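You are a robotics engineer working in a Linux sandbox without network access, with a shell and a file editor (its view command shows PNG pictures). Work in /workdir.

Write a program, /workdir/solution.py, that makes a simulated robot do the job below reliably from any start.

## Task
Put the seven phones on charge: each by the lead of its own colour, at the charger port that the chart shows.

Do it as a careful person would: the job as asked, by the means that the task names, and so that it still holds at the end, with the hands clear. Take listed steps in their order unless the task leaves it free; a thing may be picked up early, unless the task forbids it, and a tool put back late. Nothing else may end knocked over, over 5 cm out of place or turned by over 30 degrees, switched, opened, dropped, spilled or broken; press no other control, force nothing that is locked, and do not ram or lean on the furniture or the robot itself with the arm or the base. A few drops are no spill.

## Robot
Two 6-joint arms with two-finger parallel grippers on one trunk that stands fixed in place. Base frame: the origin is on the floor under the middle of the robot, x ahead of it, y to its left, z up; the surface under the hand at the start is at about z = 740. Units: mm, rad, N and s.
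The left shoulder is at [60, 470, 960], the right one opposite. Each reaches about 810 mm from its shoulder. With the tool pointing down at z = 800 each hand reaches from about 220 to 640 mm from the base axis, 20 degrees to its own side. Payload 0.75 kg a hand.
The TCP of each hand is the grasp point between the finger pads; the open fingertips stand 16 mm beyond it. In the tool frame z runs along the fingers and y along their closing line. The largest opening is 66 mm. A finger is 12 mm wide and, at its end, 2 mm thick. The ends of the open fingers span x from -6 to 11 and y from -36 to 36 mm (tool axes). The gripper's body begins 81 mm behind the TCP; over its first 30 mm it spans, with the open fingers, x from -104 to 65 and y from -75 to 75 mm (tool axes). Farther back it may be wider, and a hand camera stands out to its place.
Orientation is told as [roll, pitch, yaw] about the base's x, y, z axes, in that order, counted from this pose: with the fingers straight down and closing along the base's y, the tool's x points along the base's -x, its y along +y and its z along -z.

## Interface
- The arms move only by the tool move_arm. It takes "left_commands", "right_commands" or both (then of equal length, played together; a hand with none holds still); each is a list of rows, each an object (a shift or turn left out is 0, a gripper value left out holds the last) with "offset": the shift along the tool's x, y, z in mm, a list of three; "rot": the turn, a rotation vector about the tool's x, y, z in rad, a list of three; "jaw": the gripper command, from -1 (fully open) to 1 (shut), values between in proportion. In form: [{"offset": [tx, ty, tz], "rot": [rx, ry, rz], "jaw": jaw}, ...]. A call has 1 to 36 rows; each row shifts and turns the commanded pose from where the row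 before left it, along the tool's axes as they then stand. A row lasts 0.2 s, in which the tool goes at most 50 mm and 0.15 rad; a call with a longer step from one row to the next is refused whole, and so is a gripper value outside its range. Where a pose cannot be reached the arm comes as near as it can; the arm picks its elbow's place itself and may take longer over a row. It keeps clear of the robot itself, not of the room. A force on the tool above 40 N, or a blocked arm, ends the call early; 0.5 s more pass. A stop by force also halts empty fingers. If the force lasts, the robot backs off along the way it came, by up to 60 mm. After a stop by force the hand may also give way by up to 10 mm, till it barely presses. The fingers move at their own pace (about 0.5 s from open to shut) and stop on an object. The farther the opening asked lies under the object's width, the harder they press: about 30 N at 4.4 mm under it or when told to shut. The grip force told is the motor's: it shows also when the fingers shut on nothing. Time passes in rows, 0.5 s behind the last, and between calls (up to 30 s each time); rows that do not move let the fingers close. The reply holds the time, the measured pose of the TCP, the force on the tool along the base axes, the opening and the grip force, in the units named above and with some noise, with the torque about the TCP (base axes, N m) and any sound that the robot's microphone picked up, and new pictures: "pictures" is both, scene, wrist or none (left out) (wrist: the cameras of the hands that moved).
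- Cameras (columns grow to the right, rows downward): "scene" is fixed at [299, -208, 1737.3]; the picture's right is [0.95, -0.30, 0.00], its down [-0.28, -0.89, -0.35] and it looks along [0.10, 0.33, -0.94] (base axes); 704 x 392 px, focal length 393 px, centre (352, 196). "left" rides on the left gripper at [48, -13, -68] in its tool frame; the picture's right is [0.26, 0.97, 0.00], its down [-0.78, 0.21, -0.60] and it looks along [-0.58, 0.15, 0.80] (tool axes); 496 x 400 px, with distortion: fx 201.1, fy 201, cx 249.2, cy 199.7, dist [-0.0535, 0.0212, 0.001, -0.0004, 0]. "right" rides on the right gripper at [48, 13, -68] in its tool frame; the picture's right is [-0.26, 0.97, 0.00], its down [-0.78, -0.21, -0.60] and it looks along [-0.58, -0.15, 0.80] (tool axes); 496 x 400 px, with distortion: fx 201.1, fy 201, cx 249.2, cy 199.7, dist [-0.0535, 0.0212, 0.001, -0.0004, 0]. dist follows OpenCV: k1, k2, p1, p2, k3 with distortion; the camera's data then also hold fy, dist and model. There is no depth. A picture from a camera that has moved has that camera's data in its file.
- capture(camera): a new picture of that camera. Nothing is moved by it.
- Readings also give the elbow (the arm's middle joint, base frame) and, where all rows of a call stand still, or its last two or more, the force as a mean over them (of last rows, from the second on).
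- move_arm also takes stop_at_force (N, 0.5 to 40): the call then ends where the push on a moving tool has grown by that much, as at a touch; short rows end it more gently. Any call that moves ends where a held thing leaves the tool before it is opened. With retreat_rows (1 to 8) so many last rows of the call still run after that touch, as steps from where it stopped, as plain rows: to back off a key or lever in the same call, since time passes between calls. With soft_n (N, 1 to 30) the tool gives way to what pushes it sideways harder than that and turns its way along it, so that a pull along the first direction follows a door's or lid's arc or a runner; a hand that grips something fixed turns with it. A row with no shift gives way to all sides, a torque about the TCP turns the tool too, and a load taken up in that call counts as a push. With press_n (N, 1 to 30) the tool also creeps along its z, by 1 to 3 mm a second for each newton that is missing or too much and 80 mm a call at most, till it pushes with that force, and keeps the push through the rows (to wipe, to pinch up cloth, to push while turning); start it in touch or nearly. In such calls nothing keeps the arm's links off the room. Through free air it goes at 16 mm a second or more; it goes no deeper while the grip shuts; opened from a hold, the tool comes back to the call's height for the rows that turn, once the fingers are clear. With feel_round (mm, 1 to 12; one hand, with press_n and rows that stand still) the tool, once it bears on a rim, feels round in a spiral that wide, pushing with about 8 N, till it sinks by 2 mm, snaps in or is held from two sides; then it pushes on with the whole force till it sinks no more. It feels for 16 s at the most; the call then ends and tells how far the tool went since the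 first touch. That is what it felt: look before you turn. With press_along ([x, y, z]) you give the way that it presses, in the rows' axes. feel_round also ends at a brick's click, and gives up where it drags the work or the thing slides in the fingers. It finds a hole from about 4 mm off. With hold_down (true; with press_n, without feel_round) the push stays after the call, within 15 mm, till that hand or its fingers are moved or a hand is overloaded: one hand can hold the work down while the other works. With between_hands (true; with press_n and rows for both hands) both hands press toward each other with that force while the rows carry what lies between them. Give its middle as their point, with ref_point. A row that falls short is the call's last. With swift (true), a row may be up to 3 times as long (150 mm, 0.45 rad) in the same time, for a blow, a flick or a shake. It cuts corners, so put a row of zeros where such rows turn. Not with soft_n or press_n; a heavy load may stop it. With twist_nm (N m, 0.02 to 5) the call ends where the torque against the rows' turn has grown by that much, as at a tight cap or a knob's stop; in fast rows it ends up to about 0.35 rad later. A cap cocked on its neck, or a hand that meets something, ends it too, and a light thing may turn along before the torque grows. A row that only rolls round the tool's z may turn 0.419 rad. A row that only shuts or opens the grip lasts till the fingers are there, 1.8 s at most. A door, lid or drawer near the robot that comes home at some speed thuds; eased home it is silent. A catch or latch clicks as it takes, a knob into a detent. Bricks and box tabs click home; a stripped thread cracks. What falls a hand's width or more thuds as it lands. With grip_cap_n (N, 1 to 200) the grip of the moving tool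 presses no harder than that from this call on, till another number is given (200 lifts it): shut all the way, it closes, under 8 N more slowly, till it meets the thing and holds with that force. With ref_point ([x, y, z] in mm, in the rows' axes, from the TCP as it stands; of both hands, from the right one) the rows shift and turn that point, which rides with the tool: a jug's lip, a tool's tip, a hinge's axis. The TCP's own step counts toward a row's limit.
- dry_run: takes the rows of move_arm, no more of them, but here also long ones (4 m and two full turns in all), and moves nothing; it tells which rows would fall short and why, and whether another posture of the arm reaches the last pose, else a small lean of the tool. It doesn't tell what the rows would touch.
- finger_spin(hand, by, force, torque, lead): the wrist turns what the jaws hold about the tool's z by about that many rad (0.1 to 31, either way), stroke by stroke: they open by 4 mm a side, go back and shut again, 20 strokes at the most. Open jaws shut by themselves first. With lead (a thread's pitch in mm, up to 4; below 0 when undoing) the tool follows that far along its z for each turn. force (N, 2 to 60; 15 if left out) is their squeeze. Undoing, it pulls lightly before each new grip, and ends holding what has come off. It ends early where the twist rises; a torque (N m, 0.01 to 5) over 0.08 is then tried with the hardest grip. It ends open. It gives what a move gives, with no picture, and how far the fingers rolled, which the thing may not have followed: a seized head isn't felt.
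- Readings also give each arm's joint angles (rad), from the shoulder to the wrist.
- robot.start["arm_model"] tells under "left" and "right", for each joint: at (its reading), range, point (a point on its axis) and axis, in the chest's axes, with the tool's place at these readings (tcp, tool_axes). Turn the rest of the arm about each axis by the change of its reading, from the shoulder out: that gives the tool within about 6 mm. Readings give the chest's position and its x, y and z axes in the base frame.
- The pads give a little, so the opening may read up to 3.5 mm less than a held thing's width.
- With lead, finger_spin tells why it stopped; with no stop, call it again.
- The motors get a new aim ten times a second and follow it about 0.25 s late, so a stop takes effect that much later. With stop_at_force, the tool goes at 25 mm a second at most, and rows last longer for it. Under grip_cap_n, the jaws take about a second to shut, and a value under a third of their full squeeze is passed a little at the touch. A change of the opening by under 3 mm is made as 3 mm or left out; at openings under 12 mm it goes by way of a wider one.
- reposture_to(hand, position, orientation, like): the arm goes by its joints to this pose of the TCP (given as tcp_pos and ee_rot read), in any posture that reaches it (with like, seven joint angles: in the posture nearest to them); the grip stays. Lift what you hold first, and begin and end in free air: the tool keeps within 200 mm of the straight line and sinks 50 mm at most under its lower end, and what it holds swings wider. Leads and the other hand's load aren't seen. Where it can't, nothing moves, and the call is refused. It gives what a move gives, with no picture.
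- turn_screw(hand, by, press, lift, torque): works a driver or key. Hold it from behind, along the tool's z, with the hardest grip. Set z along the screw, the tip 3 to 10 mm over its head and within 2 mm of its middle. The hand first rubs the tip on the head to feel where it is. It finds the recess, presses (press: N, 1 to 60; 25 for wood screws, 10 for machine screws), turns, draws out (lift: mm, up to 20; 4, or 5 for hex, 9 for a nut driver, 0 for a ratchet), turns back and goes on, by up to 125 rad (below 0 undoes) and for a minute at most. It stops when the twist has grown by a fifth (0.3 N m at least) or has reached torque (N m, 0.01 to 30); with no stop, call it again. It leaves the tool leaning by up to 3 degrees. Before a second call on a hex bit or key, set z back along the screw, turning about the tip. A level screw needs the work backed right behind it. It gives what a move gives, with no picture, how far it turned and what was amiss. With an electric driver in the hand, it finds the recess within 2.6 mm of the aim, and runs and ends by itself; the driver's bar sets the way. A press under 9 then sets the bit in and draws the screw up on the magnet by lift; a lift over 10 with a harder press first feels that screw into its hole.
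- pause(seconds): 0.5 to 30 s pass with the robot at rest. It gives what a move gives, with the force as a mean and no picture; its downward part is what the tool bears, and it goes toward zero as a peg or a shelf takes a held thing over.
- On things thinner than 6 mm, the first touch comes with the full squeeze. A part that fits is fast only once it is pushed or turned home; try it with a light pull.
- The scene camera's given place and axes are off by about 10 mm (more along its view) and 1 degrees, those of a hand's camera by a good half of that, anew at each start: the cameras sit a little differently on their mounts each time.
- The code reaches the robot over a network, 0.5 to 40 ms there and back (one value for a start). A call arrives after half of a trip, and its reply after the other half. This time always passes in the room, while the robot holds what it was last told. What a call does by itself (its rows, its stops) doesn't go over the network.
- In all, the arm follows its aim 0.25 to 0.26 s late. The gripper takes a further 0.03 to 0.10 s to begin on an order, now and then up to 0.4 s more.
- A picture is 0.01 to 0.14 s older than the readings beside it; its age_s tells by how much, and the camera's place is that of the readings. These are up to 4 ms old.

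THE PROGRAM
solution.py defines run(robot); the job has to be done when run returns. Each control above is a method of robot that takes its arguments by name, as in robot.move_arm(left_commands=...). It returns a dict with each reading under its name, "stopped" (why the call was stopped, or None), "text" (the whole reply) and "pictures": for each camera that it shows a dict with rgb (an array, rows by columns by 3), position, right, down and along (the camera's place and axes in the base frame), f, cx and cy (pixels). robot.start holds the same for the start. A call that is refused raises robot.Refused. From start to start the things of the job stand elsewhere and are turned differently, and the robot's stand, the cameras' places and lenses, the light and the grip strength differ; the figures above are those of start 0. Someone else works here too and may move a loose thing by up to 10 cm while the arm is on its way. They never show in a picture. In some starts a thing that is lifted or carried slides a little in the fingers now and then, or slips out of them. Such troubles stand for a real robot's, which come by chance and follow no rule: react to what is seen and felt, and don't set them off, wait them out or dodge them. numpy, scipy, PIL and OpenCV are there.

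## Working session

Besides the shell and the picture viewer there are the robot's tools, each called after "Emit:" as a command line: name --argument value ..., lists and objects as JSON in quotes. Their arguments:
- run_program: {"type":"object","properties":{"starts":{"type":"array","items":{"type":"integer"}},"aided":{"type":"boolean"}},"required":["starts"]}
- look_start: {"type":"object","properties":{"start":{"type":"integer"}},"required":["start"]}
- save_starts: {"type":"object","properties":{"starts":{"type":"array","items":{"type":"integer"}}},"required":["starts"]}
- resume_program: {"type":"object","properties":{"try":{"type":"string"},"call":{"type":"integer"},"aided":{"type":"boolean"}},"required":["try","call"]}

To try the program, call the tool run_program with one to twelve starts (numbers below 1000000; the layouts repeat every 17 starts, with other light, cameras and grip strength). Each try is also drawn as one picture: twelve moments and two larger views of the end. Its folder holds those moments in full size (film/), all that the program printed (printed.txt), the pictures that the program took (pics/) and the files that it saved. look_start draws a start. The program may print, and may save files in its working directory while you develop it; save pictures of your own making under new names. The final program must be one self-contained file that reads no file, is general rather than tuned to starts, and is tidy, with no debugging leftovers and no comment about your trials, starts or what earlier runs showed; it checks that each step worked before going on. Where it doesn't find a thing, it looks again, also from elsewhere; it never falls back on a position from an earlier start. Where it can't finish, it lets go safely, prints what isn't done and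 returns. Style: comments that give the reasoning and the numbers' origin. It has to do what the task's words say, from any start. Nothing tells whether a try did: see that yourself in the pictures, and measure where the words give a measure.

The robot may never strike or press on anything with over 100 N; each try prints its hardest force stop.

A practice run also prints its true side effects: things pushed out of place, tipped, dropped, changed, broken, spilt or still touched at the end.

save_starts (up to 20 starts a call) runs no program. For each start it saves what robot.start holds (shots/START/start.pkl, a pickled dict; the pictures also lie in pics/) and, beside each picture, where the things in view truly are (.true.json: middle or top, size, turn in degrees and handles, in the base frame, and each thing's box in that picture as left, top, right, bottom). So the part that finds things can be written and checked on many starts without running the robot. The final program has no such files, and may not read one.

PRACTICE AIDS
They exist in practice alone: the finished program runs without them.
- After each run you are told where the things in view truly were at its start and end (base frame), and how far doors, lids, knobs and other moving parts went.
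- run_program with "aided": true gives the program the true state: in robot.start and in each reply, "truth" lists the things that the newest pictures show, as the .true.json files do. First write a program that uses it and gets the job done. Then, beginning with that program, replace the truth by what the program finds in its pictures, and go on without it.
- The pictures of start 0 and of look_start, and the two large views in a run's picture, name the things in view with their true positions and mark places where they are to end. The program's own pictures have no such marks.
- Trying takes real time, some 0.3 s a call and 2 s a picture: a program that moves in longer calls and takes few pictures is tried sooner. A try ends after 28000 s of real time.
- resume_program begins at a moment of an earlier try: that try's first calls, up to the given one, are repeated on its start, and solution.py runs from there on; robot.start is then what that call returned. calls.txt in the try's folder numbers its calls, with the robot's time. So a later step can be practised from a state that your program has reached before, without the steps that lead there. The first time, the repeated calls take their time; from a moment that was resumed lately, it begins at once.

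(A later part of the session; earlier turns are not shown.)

View /workdir/runs/002_start3/pics/000_scene.png

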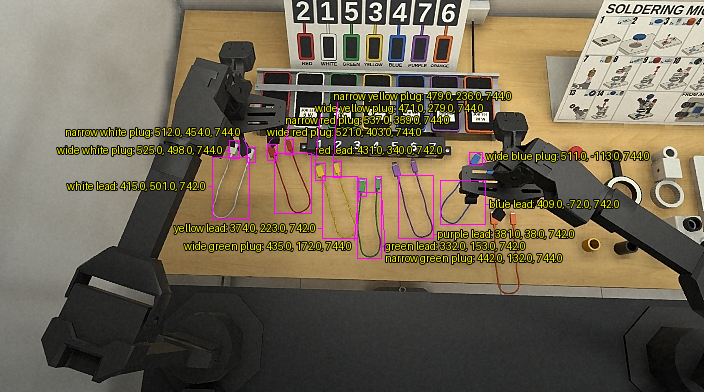

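View /workdir/v/scene3.png

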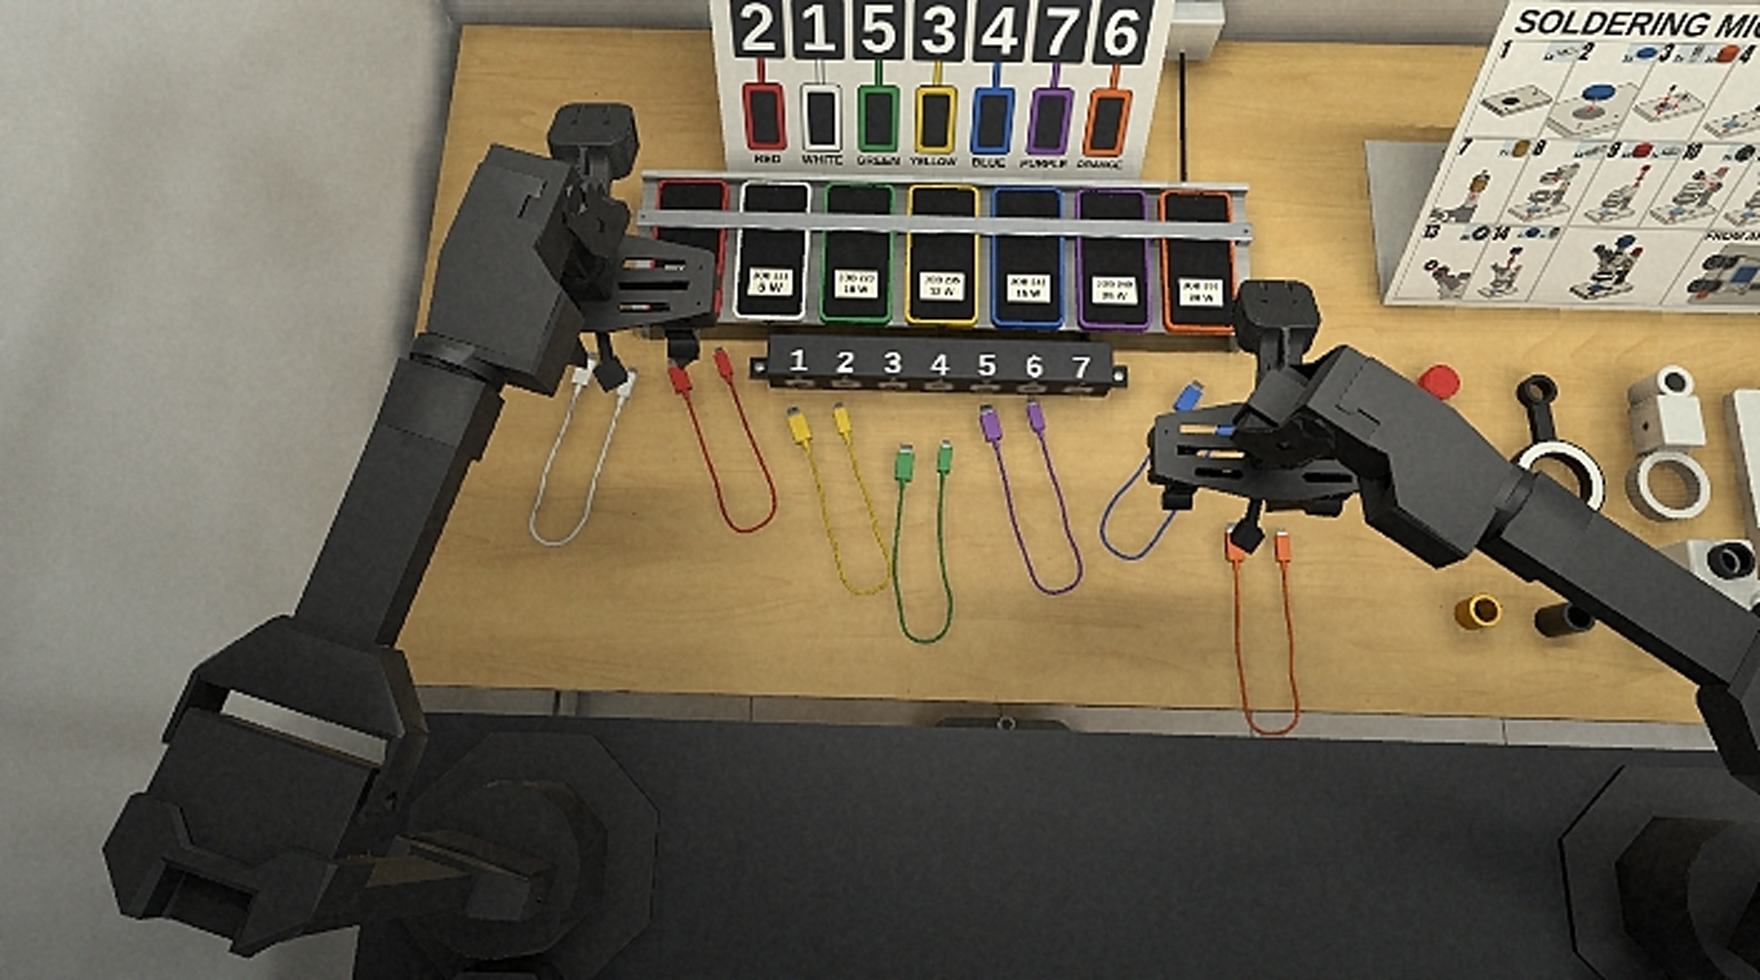

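```bash
cd /workdir; mkdir -p dev; cat > dev/base0.py <<'EOF'
import numpy as np, cv2, pickle, time, os
from scipy.spatial.transform import Rotation as Rot
R0=np.diag([-1.,1,-1])
def rpy(r,p,y): return Rot.from_euler('xyz',[r,p,y]).as_matrix()@R0
LOG=[]
class Arm:
    def __init__(s,robot,side):
        s.robot=robot;s.side=side;s.take(robot.start);s.cp=s.p.copy();s.cR=s.R.copy()
    def take(s,r):
        s.r=r;s.p=np.array(r[s.side+'_tcp_pos']);s.R=rpy(*r[s.side+'_ee_rot'])
    def rows(s,p,R,jaw=None,step=40,n=None):
        d=np.array(p,float)-s.cp;rv=Rot.from_matrix(s.cR.T@R).as_rotvec()
        n=n or max(1,int(np.ceil(max(np.linalg.norm(d)/step,np.linalg.norm(rv)/0.12))))
        rows=[];Rc=s.cR
        for i in range(n):
            row={'offset':(Rc.T@d/n).tolist(),'rot':(rv/n).tolist()}
            if jaw is not None: row['jaw']=jaw
            rows.append(row);Rc=Rc@Rot.from_rotvec(rv/n).as_matrix()
        s.cp=np.array(p,float);s.cR=R
        return rows
    def call(s,rows,tag='',**k):
        r=s.robot.move_arm(**{s.side+'_commands':rows},**k);s.take(r)
        e=Rot.from_matrix(s.R@s.cR.T).as_rotvec()
        print(tag,s.side,'t',r['clock'],'cmd',s.cp.round(1),'err',(s.p-s.cp).round(1),np.degrees(e).round(2),'F',r[s.side+'_force'],'op',r[s.side+'_opening'],r[s.side+'_grasp_force'],r['stopped'])
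        LOG.append(dict(tag=tag,side=s.side,cp=s.cp.copy(),cR=s.cR.copy(),r=r))
        return r
    def go(s,p,R,jaw=None,tag='',step=40,n=None,**k):
        return s.call(s.rows(p,R,jaw,step,n),tag,**k)
def dump():
    pickle.dump(LOG,open('log.pkl','wb'))
EOF
cat dev/base0.py > solution.py; cat >> solution.py <<'EOF'
def run(robot):
    print(os.getcwd(),os.listdir('.'))
    L=Arm(robot,'left');Rr=Arm(robot,'right')
    D=rpy(0,0,0)
    Rr.go([300,-350,1000],D,tag='park')
    r=L.go([400,200,950],D,tag='a',pictures='both');print(r['text'],r.keys())
    L.go([400,200,950],D,tag='still')
    L.go([400,200,950],D,tag='still')
    L.go([420,200,880],D,tag='b',pictures='wrist')
    L.go([440,200,820],D,tag='c',pictures='wrist')
    L.go([470,250,785],D,tag='d',pictures='wrist')
    L.go([490,200,785],rpy(0,-0.5,0),tag='e',pictures='wrist')
    L.go([500,200,800],rpy(0,-0.8,0),tag='f',pictures='wrist')
    L.go([540,200,850],rpy(0,-0.5,0),tag='g',pictures='wrist')
    L.go([560,200,860],rpy(0,0,0),tag='h',pictures='wrist')
    L.go([560,200,860],rpy(0,0,0),jaw=0.5,tag='h2',n=3,pictures='wrist')
    L.go([560,200,860],rpy(0,0,0),jaw=1,tag='h3',n=3,pictures='both')
    for i in range(6): L.go(L.cp+[0,1,0],D,tag='+y')
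    for i in range(6): L.go(L.cp+[0,-1,0],D,tag='-y')
    for i in range(6): L.go(L.cp+[0,0,1],D,tag='+z')
    for i in range(6): L.go(L.cp+[0,0,-1],D,tag='-z')
    for i in range(6): L.go(L.cp+[-1,0,0],D,tag='-x')
    for i in range(6): L.go(L.cp+[1,0,0],D,tag='+x')
    dump()
EOF
```

```text
(no output)
```

Emit:
run_program --starts '[3]' --aided true

```text
start 3: the program ran to its end; ended at 44 s after 49 calls; force stops 0; side effects: none; picture: runs/003_start3/film.png
truly, at the start (base frame, mm): red lead middle [431.0, 340.0, 742.0]; wide red plug middle [521.0, 403.0, 744.0], turned -67.0 degrees; narrow red plug middle [537.0, 359.0, 744.0], turned -67.0 degrees; white lead middle [415.0, 501.0, 742.0]; wide white plug middle [525.0, 498.0, 744.0], turned -104.0 degrees; narrow white plug middle [512.0, 454.0, 744.0], turned -104.0 degrees; green lead middle [332.0, 153.0, 742.0]; wide green plug middle [435.0, 172.0, 744.0], turned -94.0 degrees; narrow green plug middle [442.0, 132.0, 744.0], turned -95.0 degrees; yellow lead middle [374.0, 223.0, 742.0]; wide yellow plug middle [471.0, 279.0, 744.0], turned -67.0 degrees; narrow yellow plug middle [479.0, 236.0, 744.0], turned -73.0 degrees; blue lead middle [409.0, -72.0, 742.0]; wide blue plug middle [511.0, -113.0, 744.0], turned -124.0 degrees; narrow blue plug middle [484.0, -150.0, 744.0], turned -124.0 degrees; purple lead middle [381.0, 38.0, 742.0]
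truly, at the end (base frame, mm): red lead middle [431.0, 340.0, 742.0]; wide red plug middle [521.0, 403.0, 744.0], turned -67.0 degrees; narrow red plug middle [537.0, 359.0, 744.0], turned -67.0 degrees; white lead middle [415.0, 501.0, 742.0]; wide white plug middle [525.0, 498.0, 744.0], turned -104.0 degrees; narrow white plug middle [512.0, 454.0, 744.0], turned -104.0 degrees; green lead middle [332.0, 153.0, 742.0]; wide green plug middle [435.0, 172.0, 744.0], turned -94.0 degrees; narrow green plug middle [442.0, 132.0, 744.0], turned -95.0 degrees; yellow lead middle [374.0, 223.0, 742.0]; wide yellow plug middle [471.0, 279.0, 744.0], turned -67.0 degrees; narrow yellow plug middle [479.0, 236.0, 744.0], turned -73.0 degrees; blue lead middle [409.0, -72.0, 742.0]; wide blue plug middle [511.0, -113.0, 744.0], turned -124.0 degrees; narrow blue plug middle [484.0, -150.0, 744.0], turned -124.0 degrees; purple lead middle [381.0, 38.0, 742.0]
0.9] [0.52 0.12 0.11] F [-4.3, 2.9, -0.1] op 0.0 20.1 None
+z left t 27.9 cmd [560. 200. 863.] err [ 1.5  2.3 -2.7] [0.52 0.12 0.11] F [7.9, -3.9, 1.4] op 0.0 20.0 None
+z left t 28.7 cmd [560. 200. 864.] err [ 1.   2.5 -3.7] [0.57 0.23 0.11] F [-0.2, 0.4, -0.5] op 0.0 20.0 None
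+z left t 29.5 cmd [560. 200. 865.] err [ 0.7  2.9 -4.3] [0.69 0.4  0.11] F [-9.6, 5.8, -1.8] op 0.0 20.5 None
+z left t 30.2 cmd [560. 200. 866.] err [ 0.5  2.9 -5.2] [0.69 0.4  0.11] F [-7.2, 3.6, -0.1] op 0.0 20.5 None
-z left t 31.0 cmd [560. 200. 865.] err [ 0.6  2.9 -4.1] [0.69 0.4  0.11] F [-2.2, 1.5, 1.0] op 0.0 20.6 None
-z left t 31.7 cmd [560. 200. 864.] err [ 1.2  2.5 -3.1] [0.57 0.17 0.11] F [2.9, -0.7, 0.3] op 0.0 20.2 None
-z left t 32.5 cmd [560. 200. 863.] err [ 1.2  2.1 -2.3] [0.52 0.12 0.11] F [0.6, -0.9, 0.3] op 0.0 20.7 None
-z left t 33.2 cmd [560. 200. 862.] err [ 1.4  2.  -1.3] [0.52 0.12 0.11] F [-0.1, 0.5, 1.3] op 0.0 20.4 None
-z left t 34.0 cmd [560. 200. 861.] err [ 1.6  1.8 -0.4] [0.52 0.   0.06] F [-2.5, 0.6, 0.8] op 0.0 20.3 None
-z left t 34.7 cmd [560. 200. 860.] err [1.8 1.9 0.9] [0.4  0.   0.06] F [-3.0, 2.3, 0.9] op 0.0 20.0 None
-x left t 35.5 cmd [559. 200. 860.] err [3.3 1.6 0.8] [ 0.4  -0.23  0.12] F [2.7, -1.2, 1.9] op 0.0 20.4 None
-x left t 36.2 cmd [558. 200. 860.] err [4.2 1.6 0.6] [ 0.4  -0.23  0.12] F [2.2, -1.1, 1.3] op 0.0 20.1 None
-x left t 37.0 cmd [557. 200. 860.] err [ 3.5  2.6 -4.6] [0.52 0.23 0.11] F [9.7, -4.5, 0.1] op 0.0 20.6 None
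-x left t 37.7 cmd [556. 200. 860.] err [ 3.4  3.  -6.9] [0.69 0.4  0.11] F [10.8, -5.6, -0.1] op 0.0 19.5 None
-x left t 38.4 cmd [555. 200. 860.] err [ 3.1  3.2 -9.6] [0.8  0.57 0.11] F [12.0, -5.1, 0.0] op 0.0 20.1 None
-x left t 39.2 cmd [554. 200. 860.] err [  1.1   2.6 -12.6] [0.92 0.92 0.11] F [15.0, -7.2, -1.4] op 0.0 20.2 None
+x left t 39.9 cmd [555. 200. 860.] err [ -0.2   2.7 -12.5] [0.97 1.03 0.11] F [3.4, -1.4, -2.3] op 0.0 20.3 None
+x left t 40.7 cmd [556. 200. 860.] err [ -1.5   2.9 -12.4] [0.97 1.03 0.11] F [1.1, -0.4, -2.8] op 0.0 20.2 None
+x left t 41.4 cmd [557. 200. 860.] err [-1.3  2.2 -9.4] [0.92 0.8  0.11] F [-6.3, 2.8, -1.5] op 0.0 20.0 None
+x left t 42.2 cmd [558. 200. 860.] err [-2.2  2.2 -9.1] [0.92 0.8  0.11] F [-6.0, 3.0, -2.9] op 0.0 20.1 None
+x left t 42.9 cmd [559. 200. 860.] err [-2.   1.4 -5.5] [0.69 0.52 0.11] F [-8.5, 4.8, -1.9] op 0.0 20.7 None
+x left t 43.7 cmd [560. 200. 860.] err [-0.1 -0.2 -0.2] [0.52 0.12 0.11] F [-12.8, 6.5, -1.1] op 0.0 20.4 None
```

```bash
cd /workdir; ls -R runs/003_start3 | head -70; head -60 runs/003_start3/printed.txt; head -5 runs/003_start3/calls.txt | cut -c1-400
```

```text
runs/003_start3:
calls.txt
film
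film.png
log.pkl
pics
printed.txt
solution.py

runs/003_start3/film:
00_0s.png
01_4s.png
02_10s.png
03_15s.png
04_17s.png
05_22s.png
06_22s.png
07_27s.png
08_32s.png
09_38s.png
10_43s.png
11_44s.png

runs/003_start3/pics:
000_left.json
000_left.png
000_right.json
000_right.png
000_scene.json
000_scene.png
002_left.json
002_left.png
002_scene.json
002_scene.png
005_left.json
005_left.png
006_left.json
006_left.png
007_left.json
007_left.png
008_left.json
008_left.png
010_left.json
010_left.png
011_left.json
011_left.png
012_left.json
012_left.png
013_left.json
013_left.png
015_left.json
015_left.png
015_scene.json
015_scene.png
/workdir/runs/003_start3 ['.link', 'solution.py', 'printed.txt', 'pics']
park right t 2.2 cmd [ 300. -350. 1000.] err [-0.7  4.1  0.7] [ 0.57 -0.17 -0.17] F [4.3, 1.6, 1.4] op 65.9 0.1 None
a left t 3.9 cmd [400. 200. 950.] err [-1.   2.4  0.3] [ 0.29  0.29 -0.29] F [-6.8, 4.0, -1.9] op 65.9 0.0 None
clock: 3.9
left_tcp_pos: [399.0, 202.4, 950.3]
left_ee_rot: [0.005, 0.005, -0.005]
left_force: [-6.8, 4.0, -1.9]
left_ft_torque: [0.05, 0.11, -0.09]
left_opening: 65.9
left_grasp_force: 0.0
left_joint angles: [0.668, 0.297, 0.0, 1.543, 0.0, 1.311, 0.661]
left_elbow: [172.9, 380.0, 1230.0]
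right_tcp_pos: [298.1, -346.3, 1000.5]
right_ee_rot: [0.012, -0.002, 0.0]
right_force: [4.1, 3.4, 1.3]
right_ft_torque: [0.01, -0.07, -0.05]
right_opening: 65.9
right_grasp_force: 0.1
right_joint angles: [0.471, -0.281, 0.0, 2.068, 0.01, 1.347, 0.468]
right_elbow: [37.0, -482.0, 1265.0]
left joints allow a turn about the tool's z of: [3.665, -2.269]
chest position: [0.1, -0.0, 960.0]
chest axes: [[1.0, 0.0, 0.0], [0.0, 1.0, 0.0], [0.0, 0.0, 1.0]] dict_keys(['stopped', 'text', 'clock', 'left_tcp_pos', 'left_ee_rot', 'left_force', 'left_ft_torque', 'left_opening', 'left_grasp_force', 'left_joint angles', 'left_elbow', 'right_tcp_pos', 'right_ee_rot', 'right_force', 'right_ft_torque', 'right_opening', 'right_grasp_force', 'right_joint angles', 'right_elbow', "left joints allow a turn about the tool's z of", 'chest position', 'chest axes', 'truth', 'pictures'])
still left t 4.7 cmd [400. 200. 950.] err [0.2 1.9 0.2] [ 0.23 -0.   -0.17] F [-5.8, 3.9, -1.8] op 65.9 0.1 None
still left t 5.4 cmd [400. 200. 950.] err [0.3 1.9 0.3] [ 0.23 -0.   -0.17] F [-6.0, 3.9, -1.6] op 65.9 0.0 None
b left t 6.4 cmd [420. 200. 880.] err [ 2.4 -2.1  5.5] [-0.23 -0.52  0.11] F [0.0, -0.5, 1.9] op 65.9 0.0 None
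c left t 7.3 cmd [440. 200. 820.] err [-2.4  1.4  3.2] [0.29 0.23 0.11] F [-6.4, 3.3, 0.9] op 65.9 0.0 None
d left t 8.3 cmd [470. 250. 785.] err [ 3.  -0.4  5.8] [-0.23 -0.57  0.17] F [0.9, -1.6, 2.1] op 65.9 0.0 None
e left t 9.8 cmd [490. 200. 785.] err [ 2.7  2.4 -2.8] [0.25 0.29 0.42] F [3.8, -2.9, -1.0] op 65.9 0.0 None
f left t 11.0 cmd [500. 200. 800.] err [ -3.2   1.6 -10.5] [ 0.99  1.54 -0.23] F [-0.9, -0.7, -3.3] op 65.7 0.0 None
g left t 12.2 cmd [540. 200. 850.] err [ -3.4   4.4 -11.5] [1.06 0.63 0.06] F [-2.4, 0.3, -2.6] op 65.9 0.1 None
h left t 13.7 cmd [560. 200. 860.] err [-1.6  0.5 -0.1] [ 0.63 -0.11  0.  ] F [-11.5, 5.9, 0.0] op 65.9 0.1 None
h2 left t 15.3 cmd [560. 200. 860.] err [-1.6 -0.8  0.1] [0.29 0.23 0.06] F [-7.6, 4.0, -0.4] op 16.3 0.0 None
h3 left t 16.6 cmd [560. 200. 860.] err [-1.2  0.2  0. ] [ 0.52  0.11 -0.  ] F [-4.8, 2.6, 1.0] op 0.0 20.4 None
+y left t 17.4 cmd [560. 201. 860.] err [-0.8 -1.  -0.1] [0.52 0.   0.  ] F [0.6, -0.9, 0.7] op 0.0 19.8 None
+y left t 18.1 cmd [560. 202. 860.] err [-0.7 -1.8 -0.2] [0.4  0.   0.11] F [1.0, -0.8, 0.8] op 0.0 20.2 None
+y left t 18.9 cmd [560. 203. 860.] err [ 0.3 -2.  -0.2] [ 0.4  -0.11  0.11] F [5.8, -3.4, 2.6] op 0.0 19.7 None
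+y left t 19.6 cmd [560. 204. 860.] err [ 0.5 -2.6 -0.4] [ 0.4  -0.11  0.11] F [5.5, -2.5, 1.3] op 0.0 21.0 None
+y left t 20.4 cmd [560. 205. 860.] err [ 0.3 -2.8 -2.5] [0.52 0.   0.11] F [6.1, -4.3, 1.4] op 0.0 20.2 None
+y left t 21.1 cmd [560. 206. 860.] err [-0.8 -2.4 -4.6] [0.63 0.23 0.11] F [7.7, -5.1, 0.7] op 0.0 20.3 None
-y left t 21.9 cmd [560. 205. 860.] err [-1.  -1.3 -5.8] [0.63 0.29 0.11] F [8.0, -5.4, 1.2] op 0.0 20.3 None
-y left t 22.6 cmd [560. 204. 860.] err [-1.  -0.2 -5.8] [0.63 0.29 0.11] F [-2.2, 0.5, -0.7] op 0.0 19.8 None
-y left t 23.4 cmd [560. 203. 860.] err [-1.4  1.1 -5.7] [0.69 0.4  0.11] F [-6.3, 3.8, -1.6] op 0.0 19.8 None
-y left t 24.1 cmd [560. 202. 860.] err [-0.3  1.5 -2.4] [0.57 0.23 0.11] F [-11.1, 6.0, -0.5] op 0.0 20.4 None
-y left t 24.9 cmd [560. 201. 860.] err [ 0.   2.4 -1.7] [0.57 0.23 0.11] F [-11.6, 6.5, 0.4] op 0.0 19.7 None
-y left t 25.6 cmd [560. 200. 860.] err [1.3 2.9 0. ] [0.52 0.12 0.11] F [-12.2, 7.6, 0.3] op 0.0 20.6 None
+z left t 26.4 cmd [560. 200. 861.] err [1.6 2.4 0. ] [0.52 0.12 0.11] F [-13.2, 7.2, -0.4] op 0.0 19.9 None
+z left t 27.1 cmd [560. 200. 862.] err [ 1.6  2.3 -0.9] [0.52 0.12 0.11] F [-4.3, 2.9, -0.1] op 0.0 20.1 None
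+z left t 27.9 cmd [560. 200. 863.] err [ 1.5  2.3 -2.7] [0.52 0.12 0.11] F [7.9, -3.9, 1.4] op 0.0 20.0 None
+z left t 28.7 cmd [560. 200. 864.] err [ 1.   2.5 -3.7] [0.57 0.23 0.11] F [-0.2, 0.4, -0.5] op 0.0 20.0 None
+z left t 29.5 cmd [560. 200. 865.] err [ 0.7  2.9 -4.3] [0.69 0.4  0.11] F [-9.6, 5.8, -1.8] op 0.0 20.5 None
+z left t 30.2 cmd [560. 200. 866.] err [ 0.5  2.9 -5.2] [0.69 0.4  0.11] F [-7.2, 3.6, -0.1] op 0.0 20.5 None
-z left t 31.0 cmd [560. 200. 865.] err [ 0.6  2.9 -4.1] [0.69 0.4  0.11] F [-2.2, 1.5, 1.0] op 0.0 20.6 None
-z left t 31.7 cmd [560. 200. 864.] err [ 1.2  2.5 -3.1] [0.57 0.17 0.11] F [2.9, -0.7, 0.3] op 0.0 20.2 None
-z left t 32.5 cmd [560. 200. 863.] err [ 1.2  2.1 -2.3] [0.52 0.12 0.11] F [0.6, -0.9, 0.3] op 0.0 20.7 None
-z left t 33.2 cmd [560. 200. 862.] err [ 1.4  2.  -1.3] [0.52 0.12 0.11] F [-0.1, 0.5, 1.3] op 0.0 20.4 None
-z left t 34.0 cmd [560. 200. 861.] err [ 1.6  1.8 -0.4] [0.52 0.   0.06] F [-2.5, 0.6, 0.8] op 0.0 20.3 None
-z left t 34.7 cmd [560. 200. 860.] err [1.8 1.9 0.9] [0.4  0.   0.06] F [-3.0, 2.3, 0.9] op 0.0 20.0 None
-x left t 35.5 cmd [559. 200. 860.] err [3.3 1.6 0.8] [ 0.4  -0.23  0.12] F [2.7, -1.2, 1.9] op 0.0 20.4 None
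-x left t 36.2 cmd [558. 200. 860.] err [4.2 1.6 0.6] [ 0.4  -0.23  0.12] F [2.2, -1.1, 1.3] op 0.0 20.1 None
1 2.2 s move_arm
2 3.9 s move_arm
3 4.7 s move_arm
4 5.4 s move_arm
5 6.4 s move_arm
```

```bash
cd /workdir; cat > dev/mont.py <<'EOF'
import sys,cv2,numpy as np
# usage: mont.py out cols scale [rot] files...
out,cols,sc=sys.argv[1],int(sys.argv[2]),float(sys.argv[3]);fs=sys.argv[4:]
ims=[]
for f in fs:
    im=cv2.imread(f)
    if ('left' in f or 'right' in f) and im.shape[:2]==(400,496): im=cv2.rotate(im,cv2.ROTATE_180)
    im=cv2.resize(im,None,fx=sc,fy=sc,interpolation=cv2.INTER_CUBIC if sc>1 else cv2.INTER_AREA)
    cv2.putText(im,f.split('/')[-1][:-4],(5,18),0,0.6,(0,255,255),2);ims.append(im)
h=max(i.shape[0] for i in ims);w=max(i.shape[1] for i in ims)
ims=[cv2.copyMakeBorder(i,0,h-i.shape[0],0,w-i.shape[1],0) for i in ims]
while len(ims)%cols: ims.append(np.zeros_like(ims[0]))
cv2.imwrite(out,np.vstack([np.hstack(ims[i:i+cols]) for i in range(0,len(ims),cols)]))
EOF
P=runs/003_start3/pics; python3 dev/mont.py v/a.png 2 2 $P/002_left.png $P/005_left.png $P/006_left.png $P/007_left.png;  python3 dev/mont.py v/b.png 2 2 $P/008_left.png $P/010_left.png $P/011_left.png $P/013_left.png
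```

```text
(no output)
```

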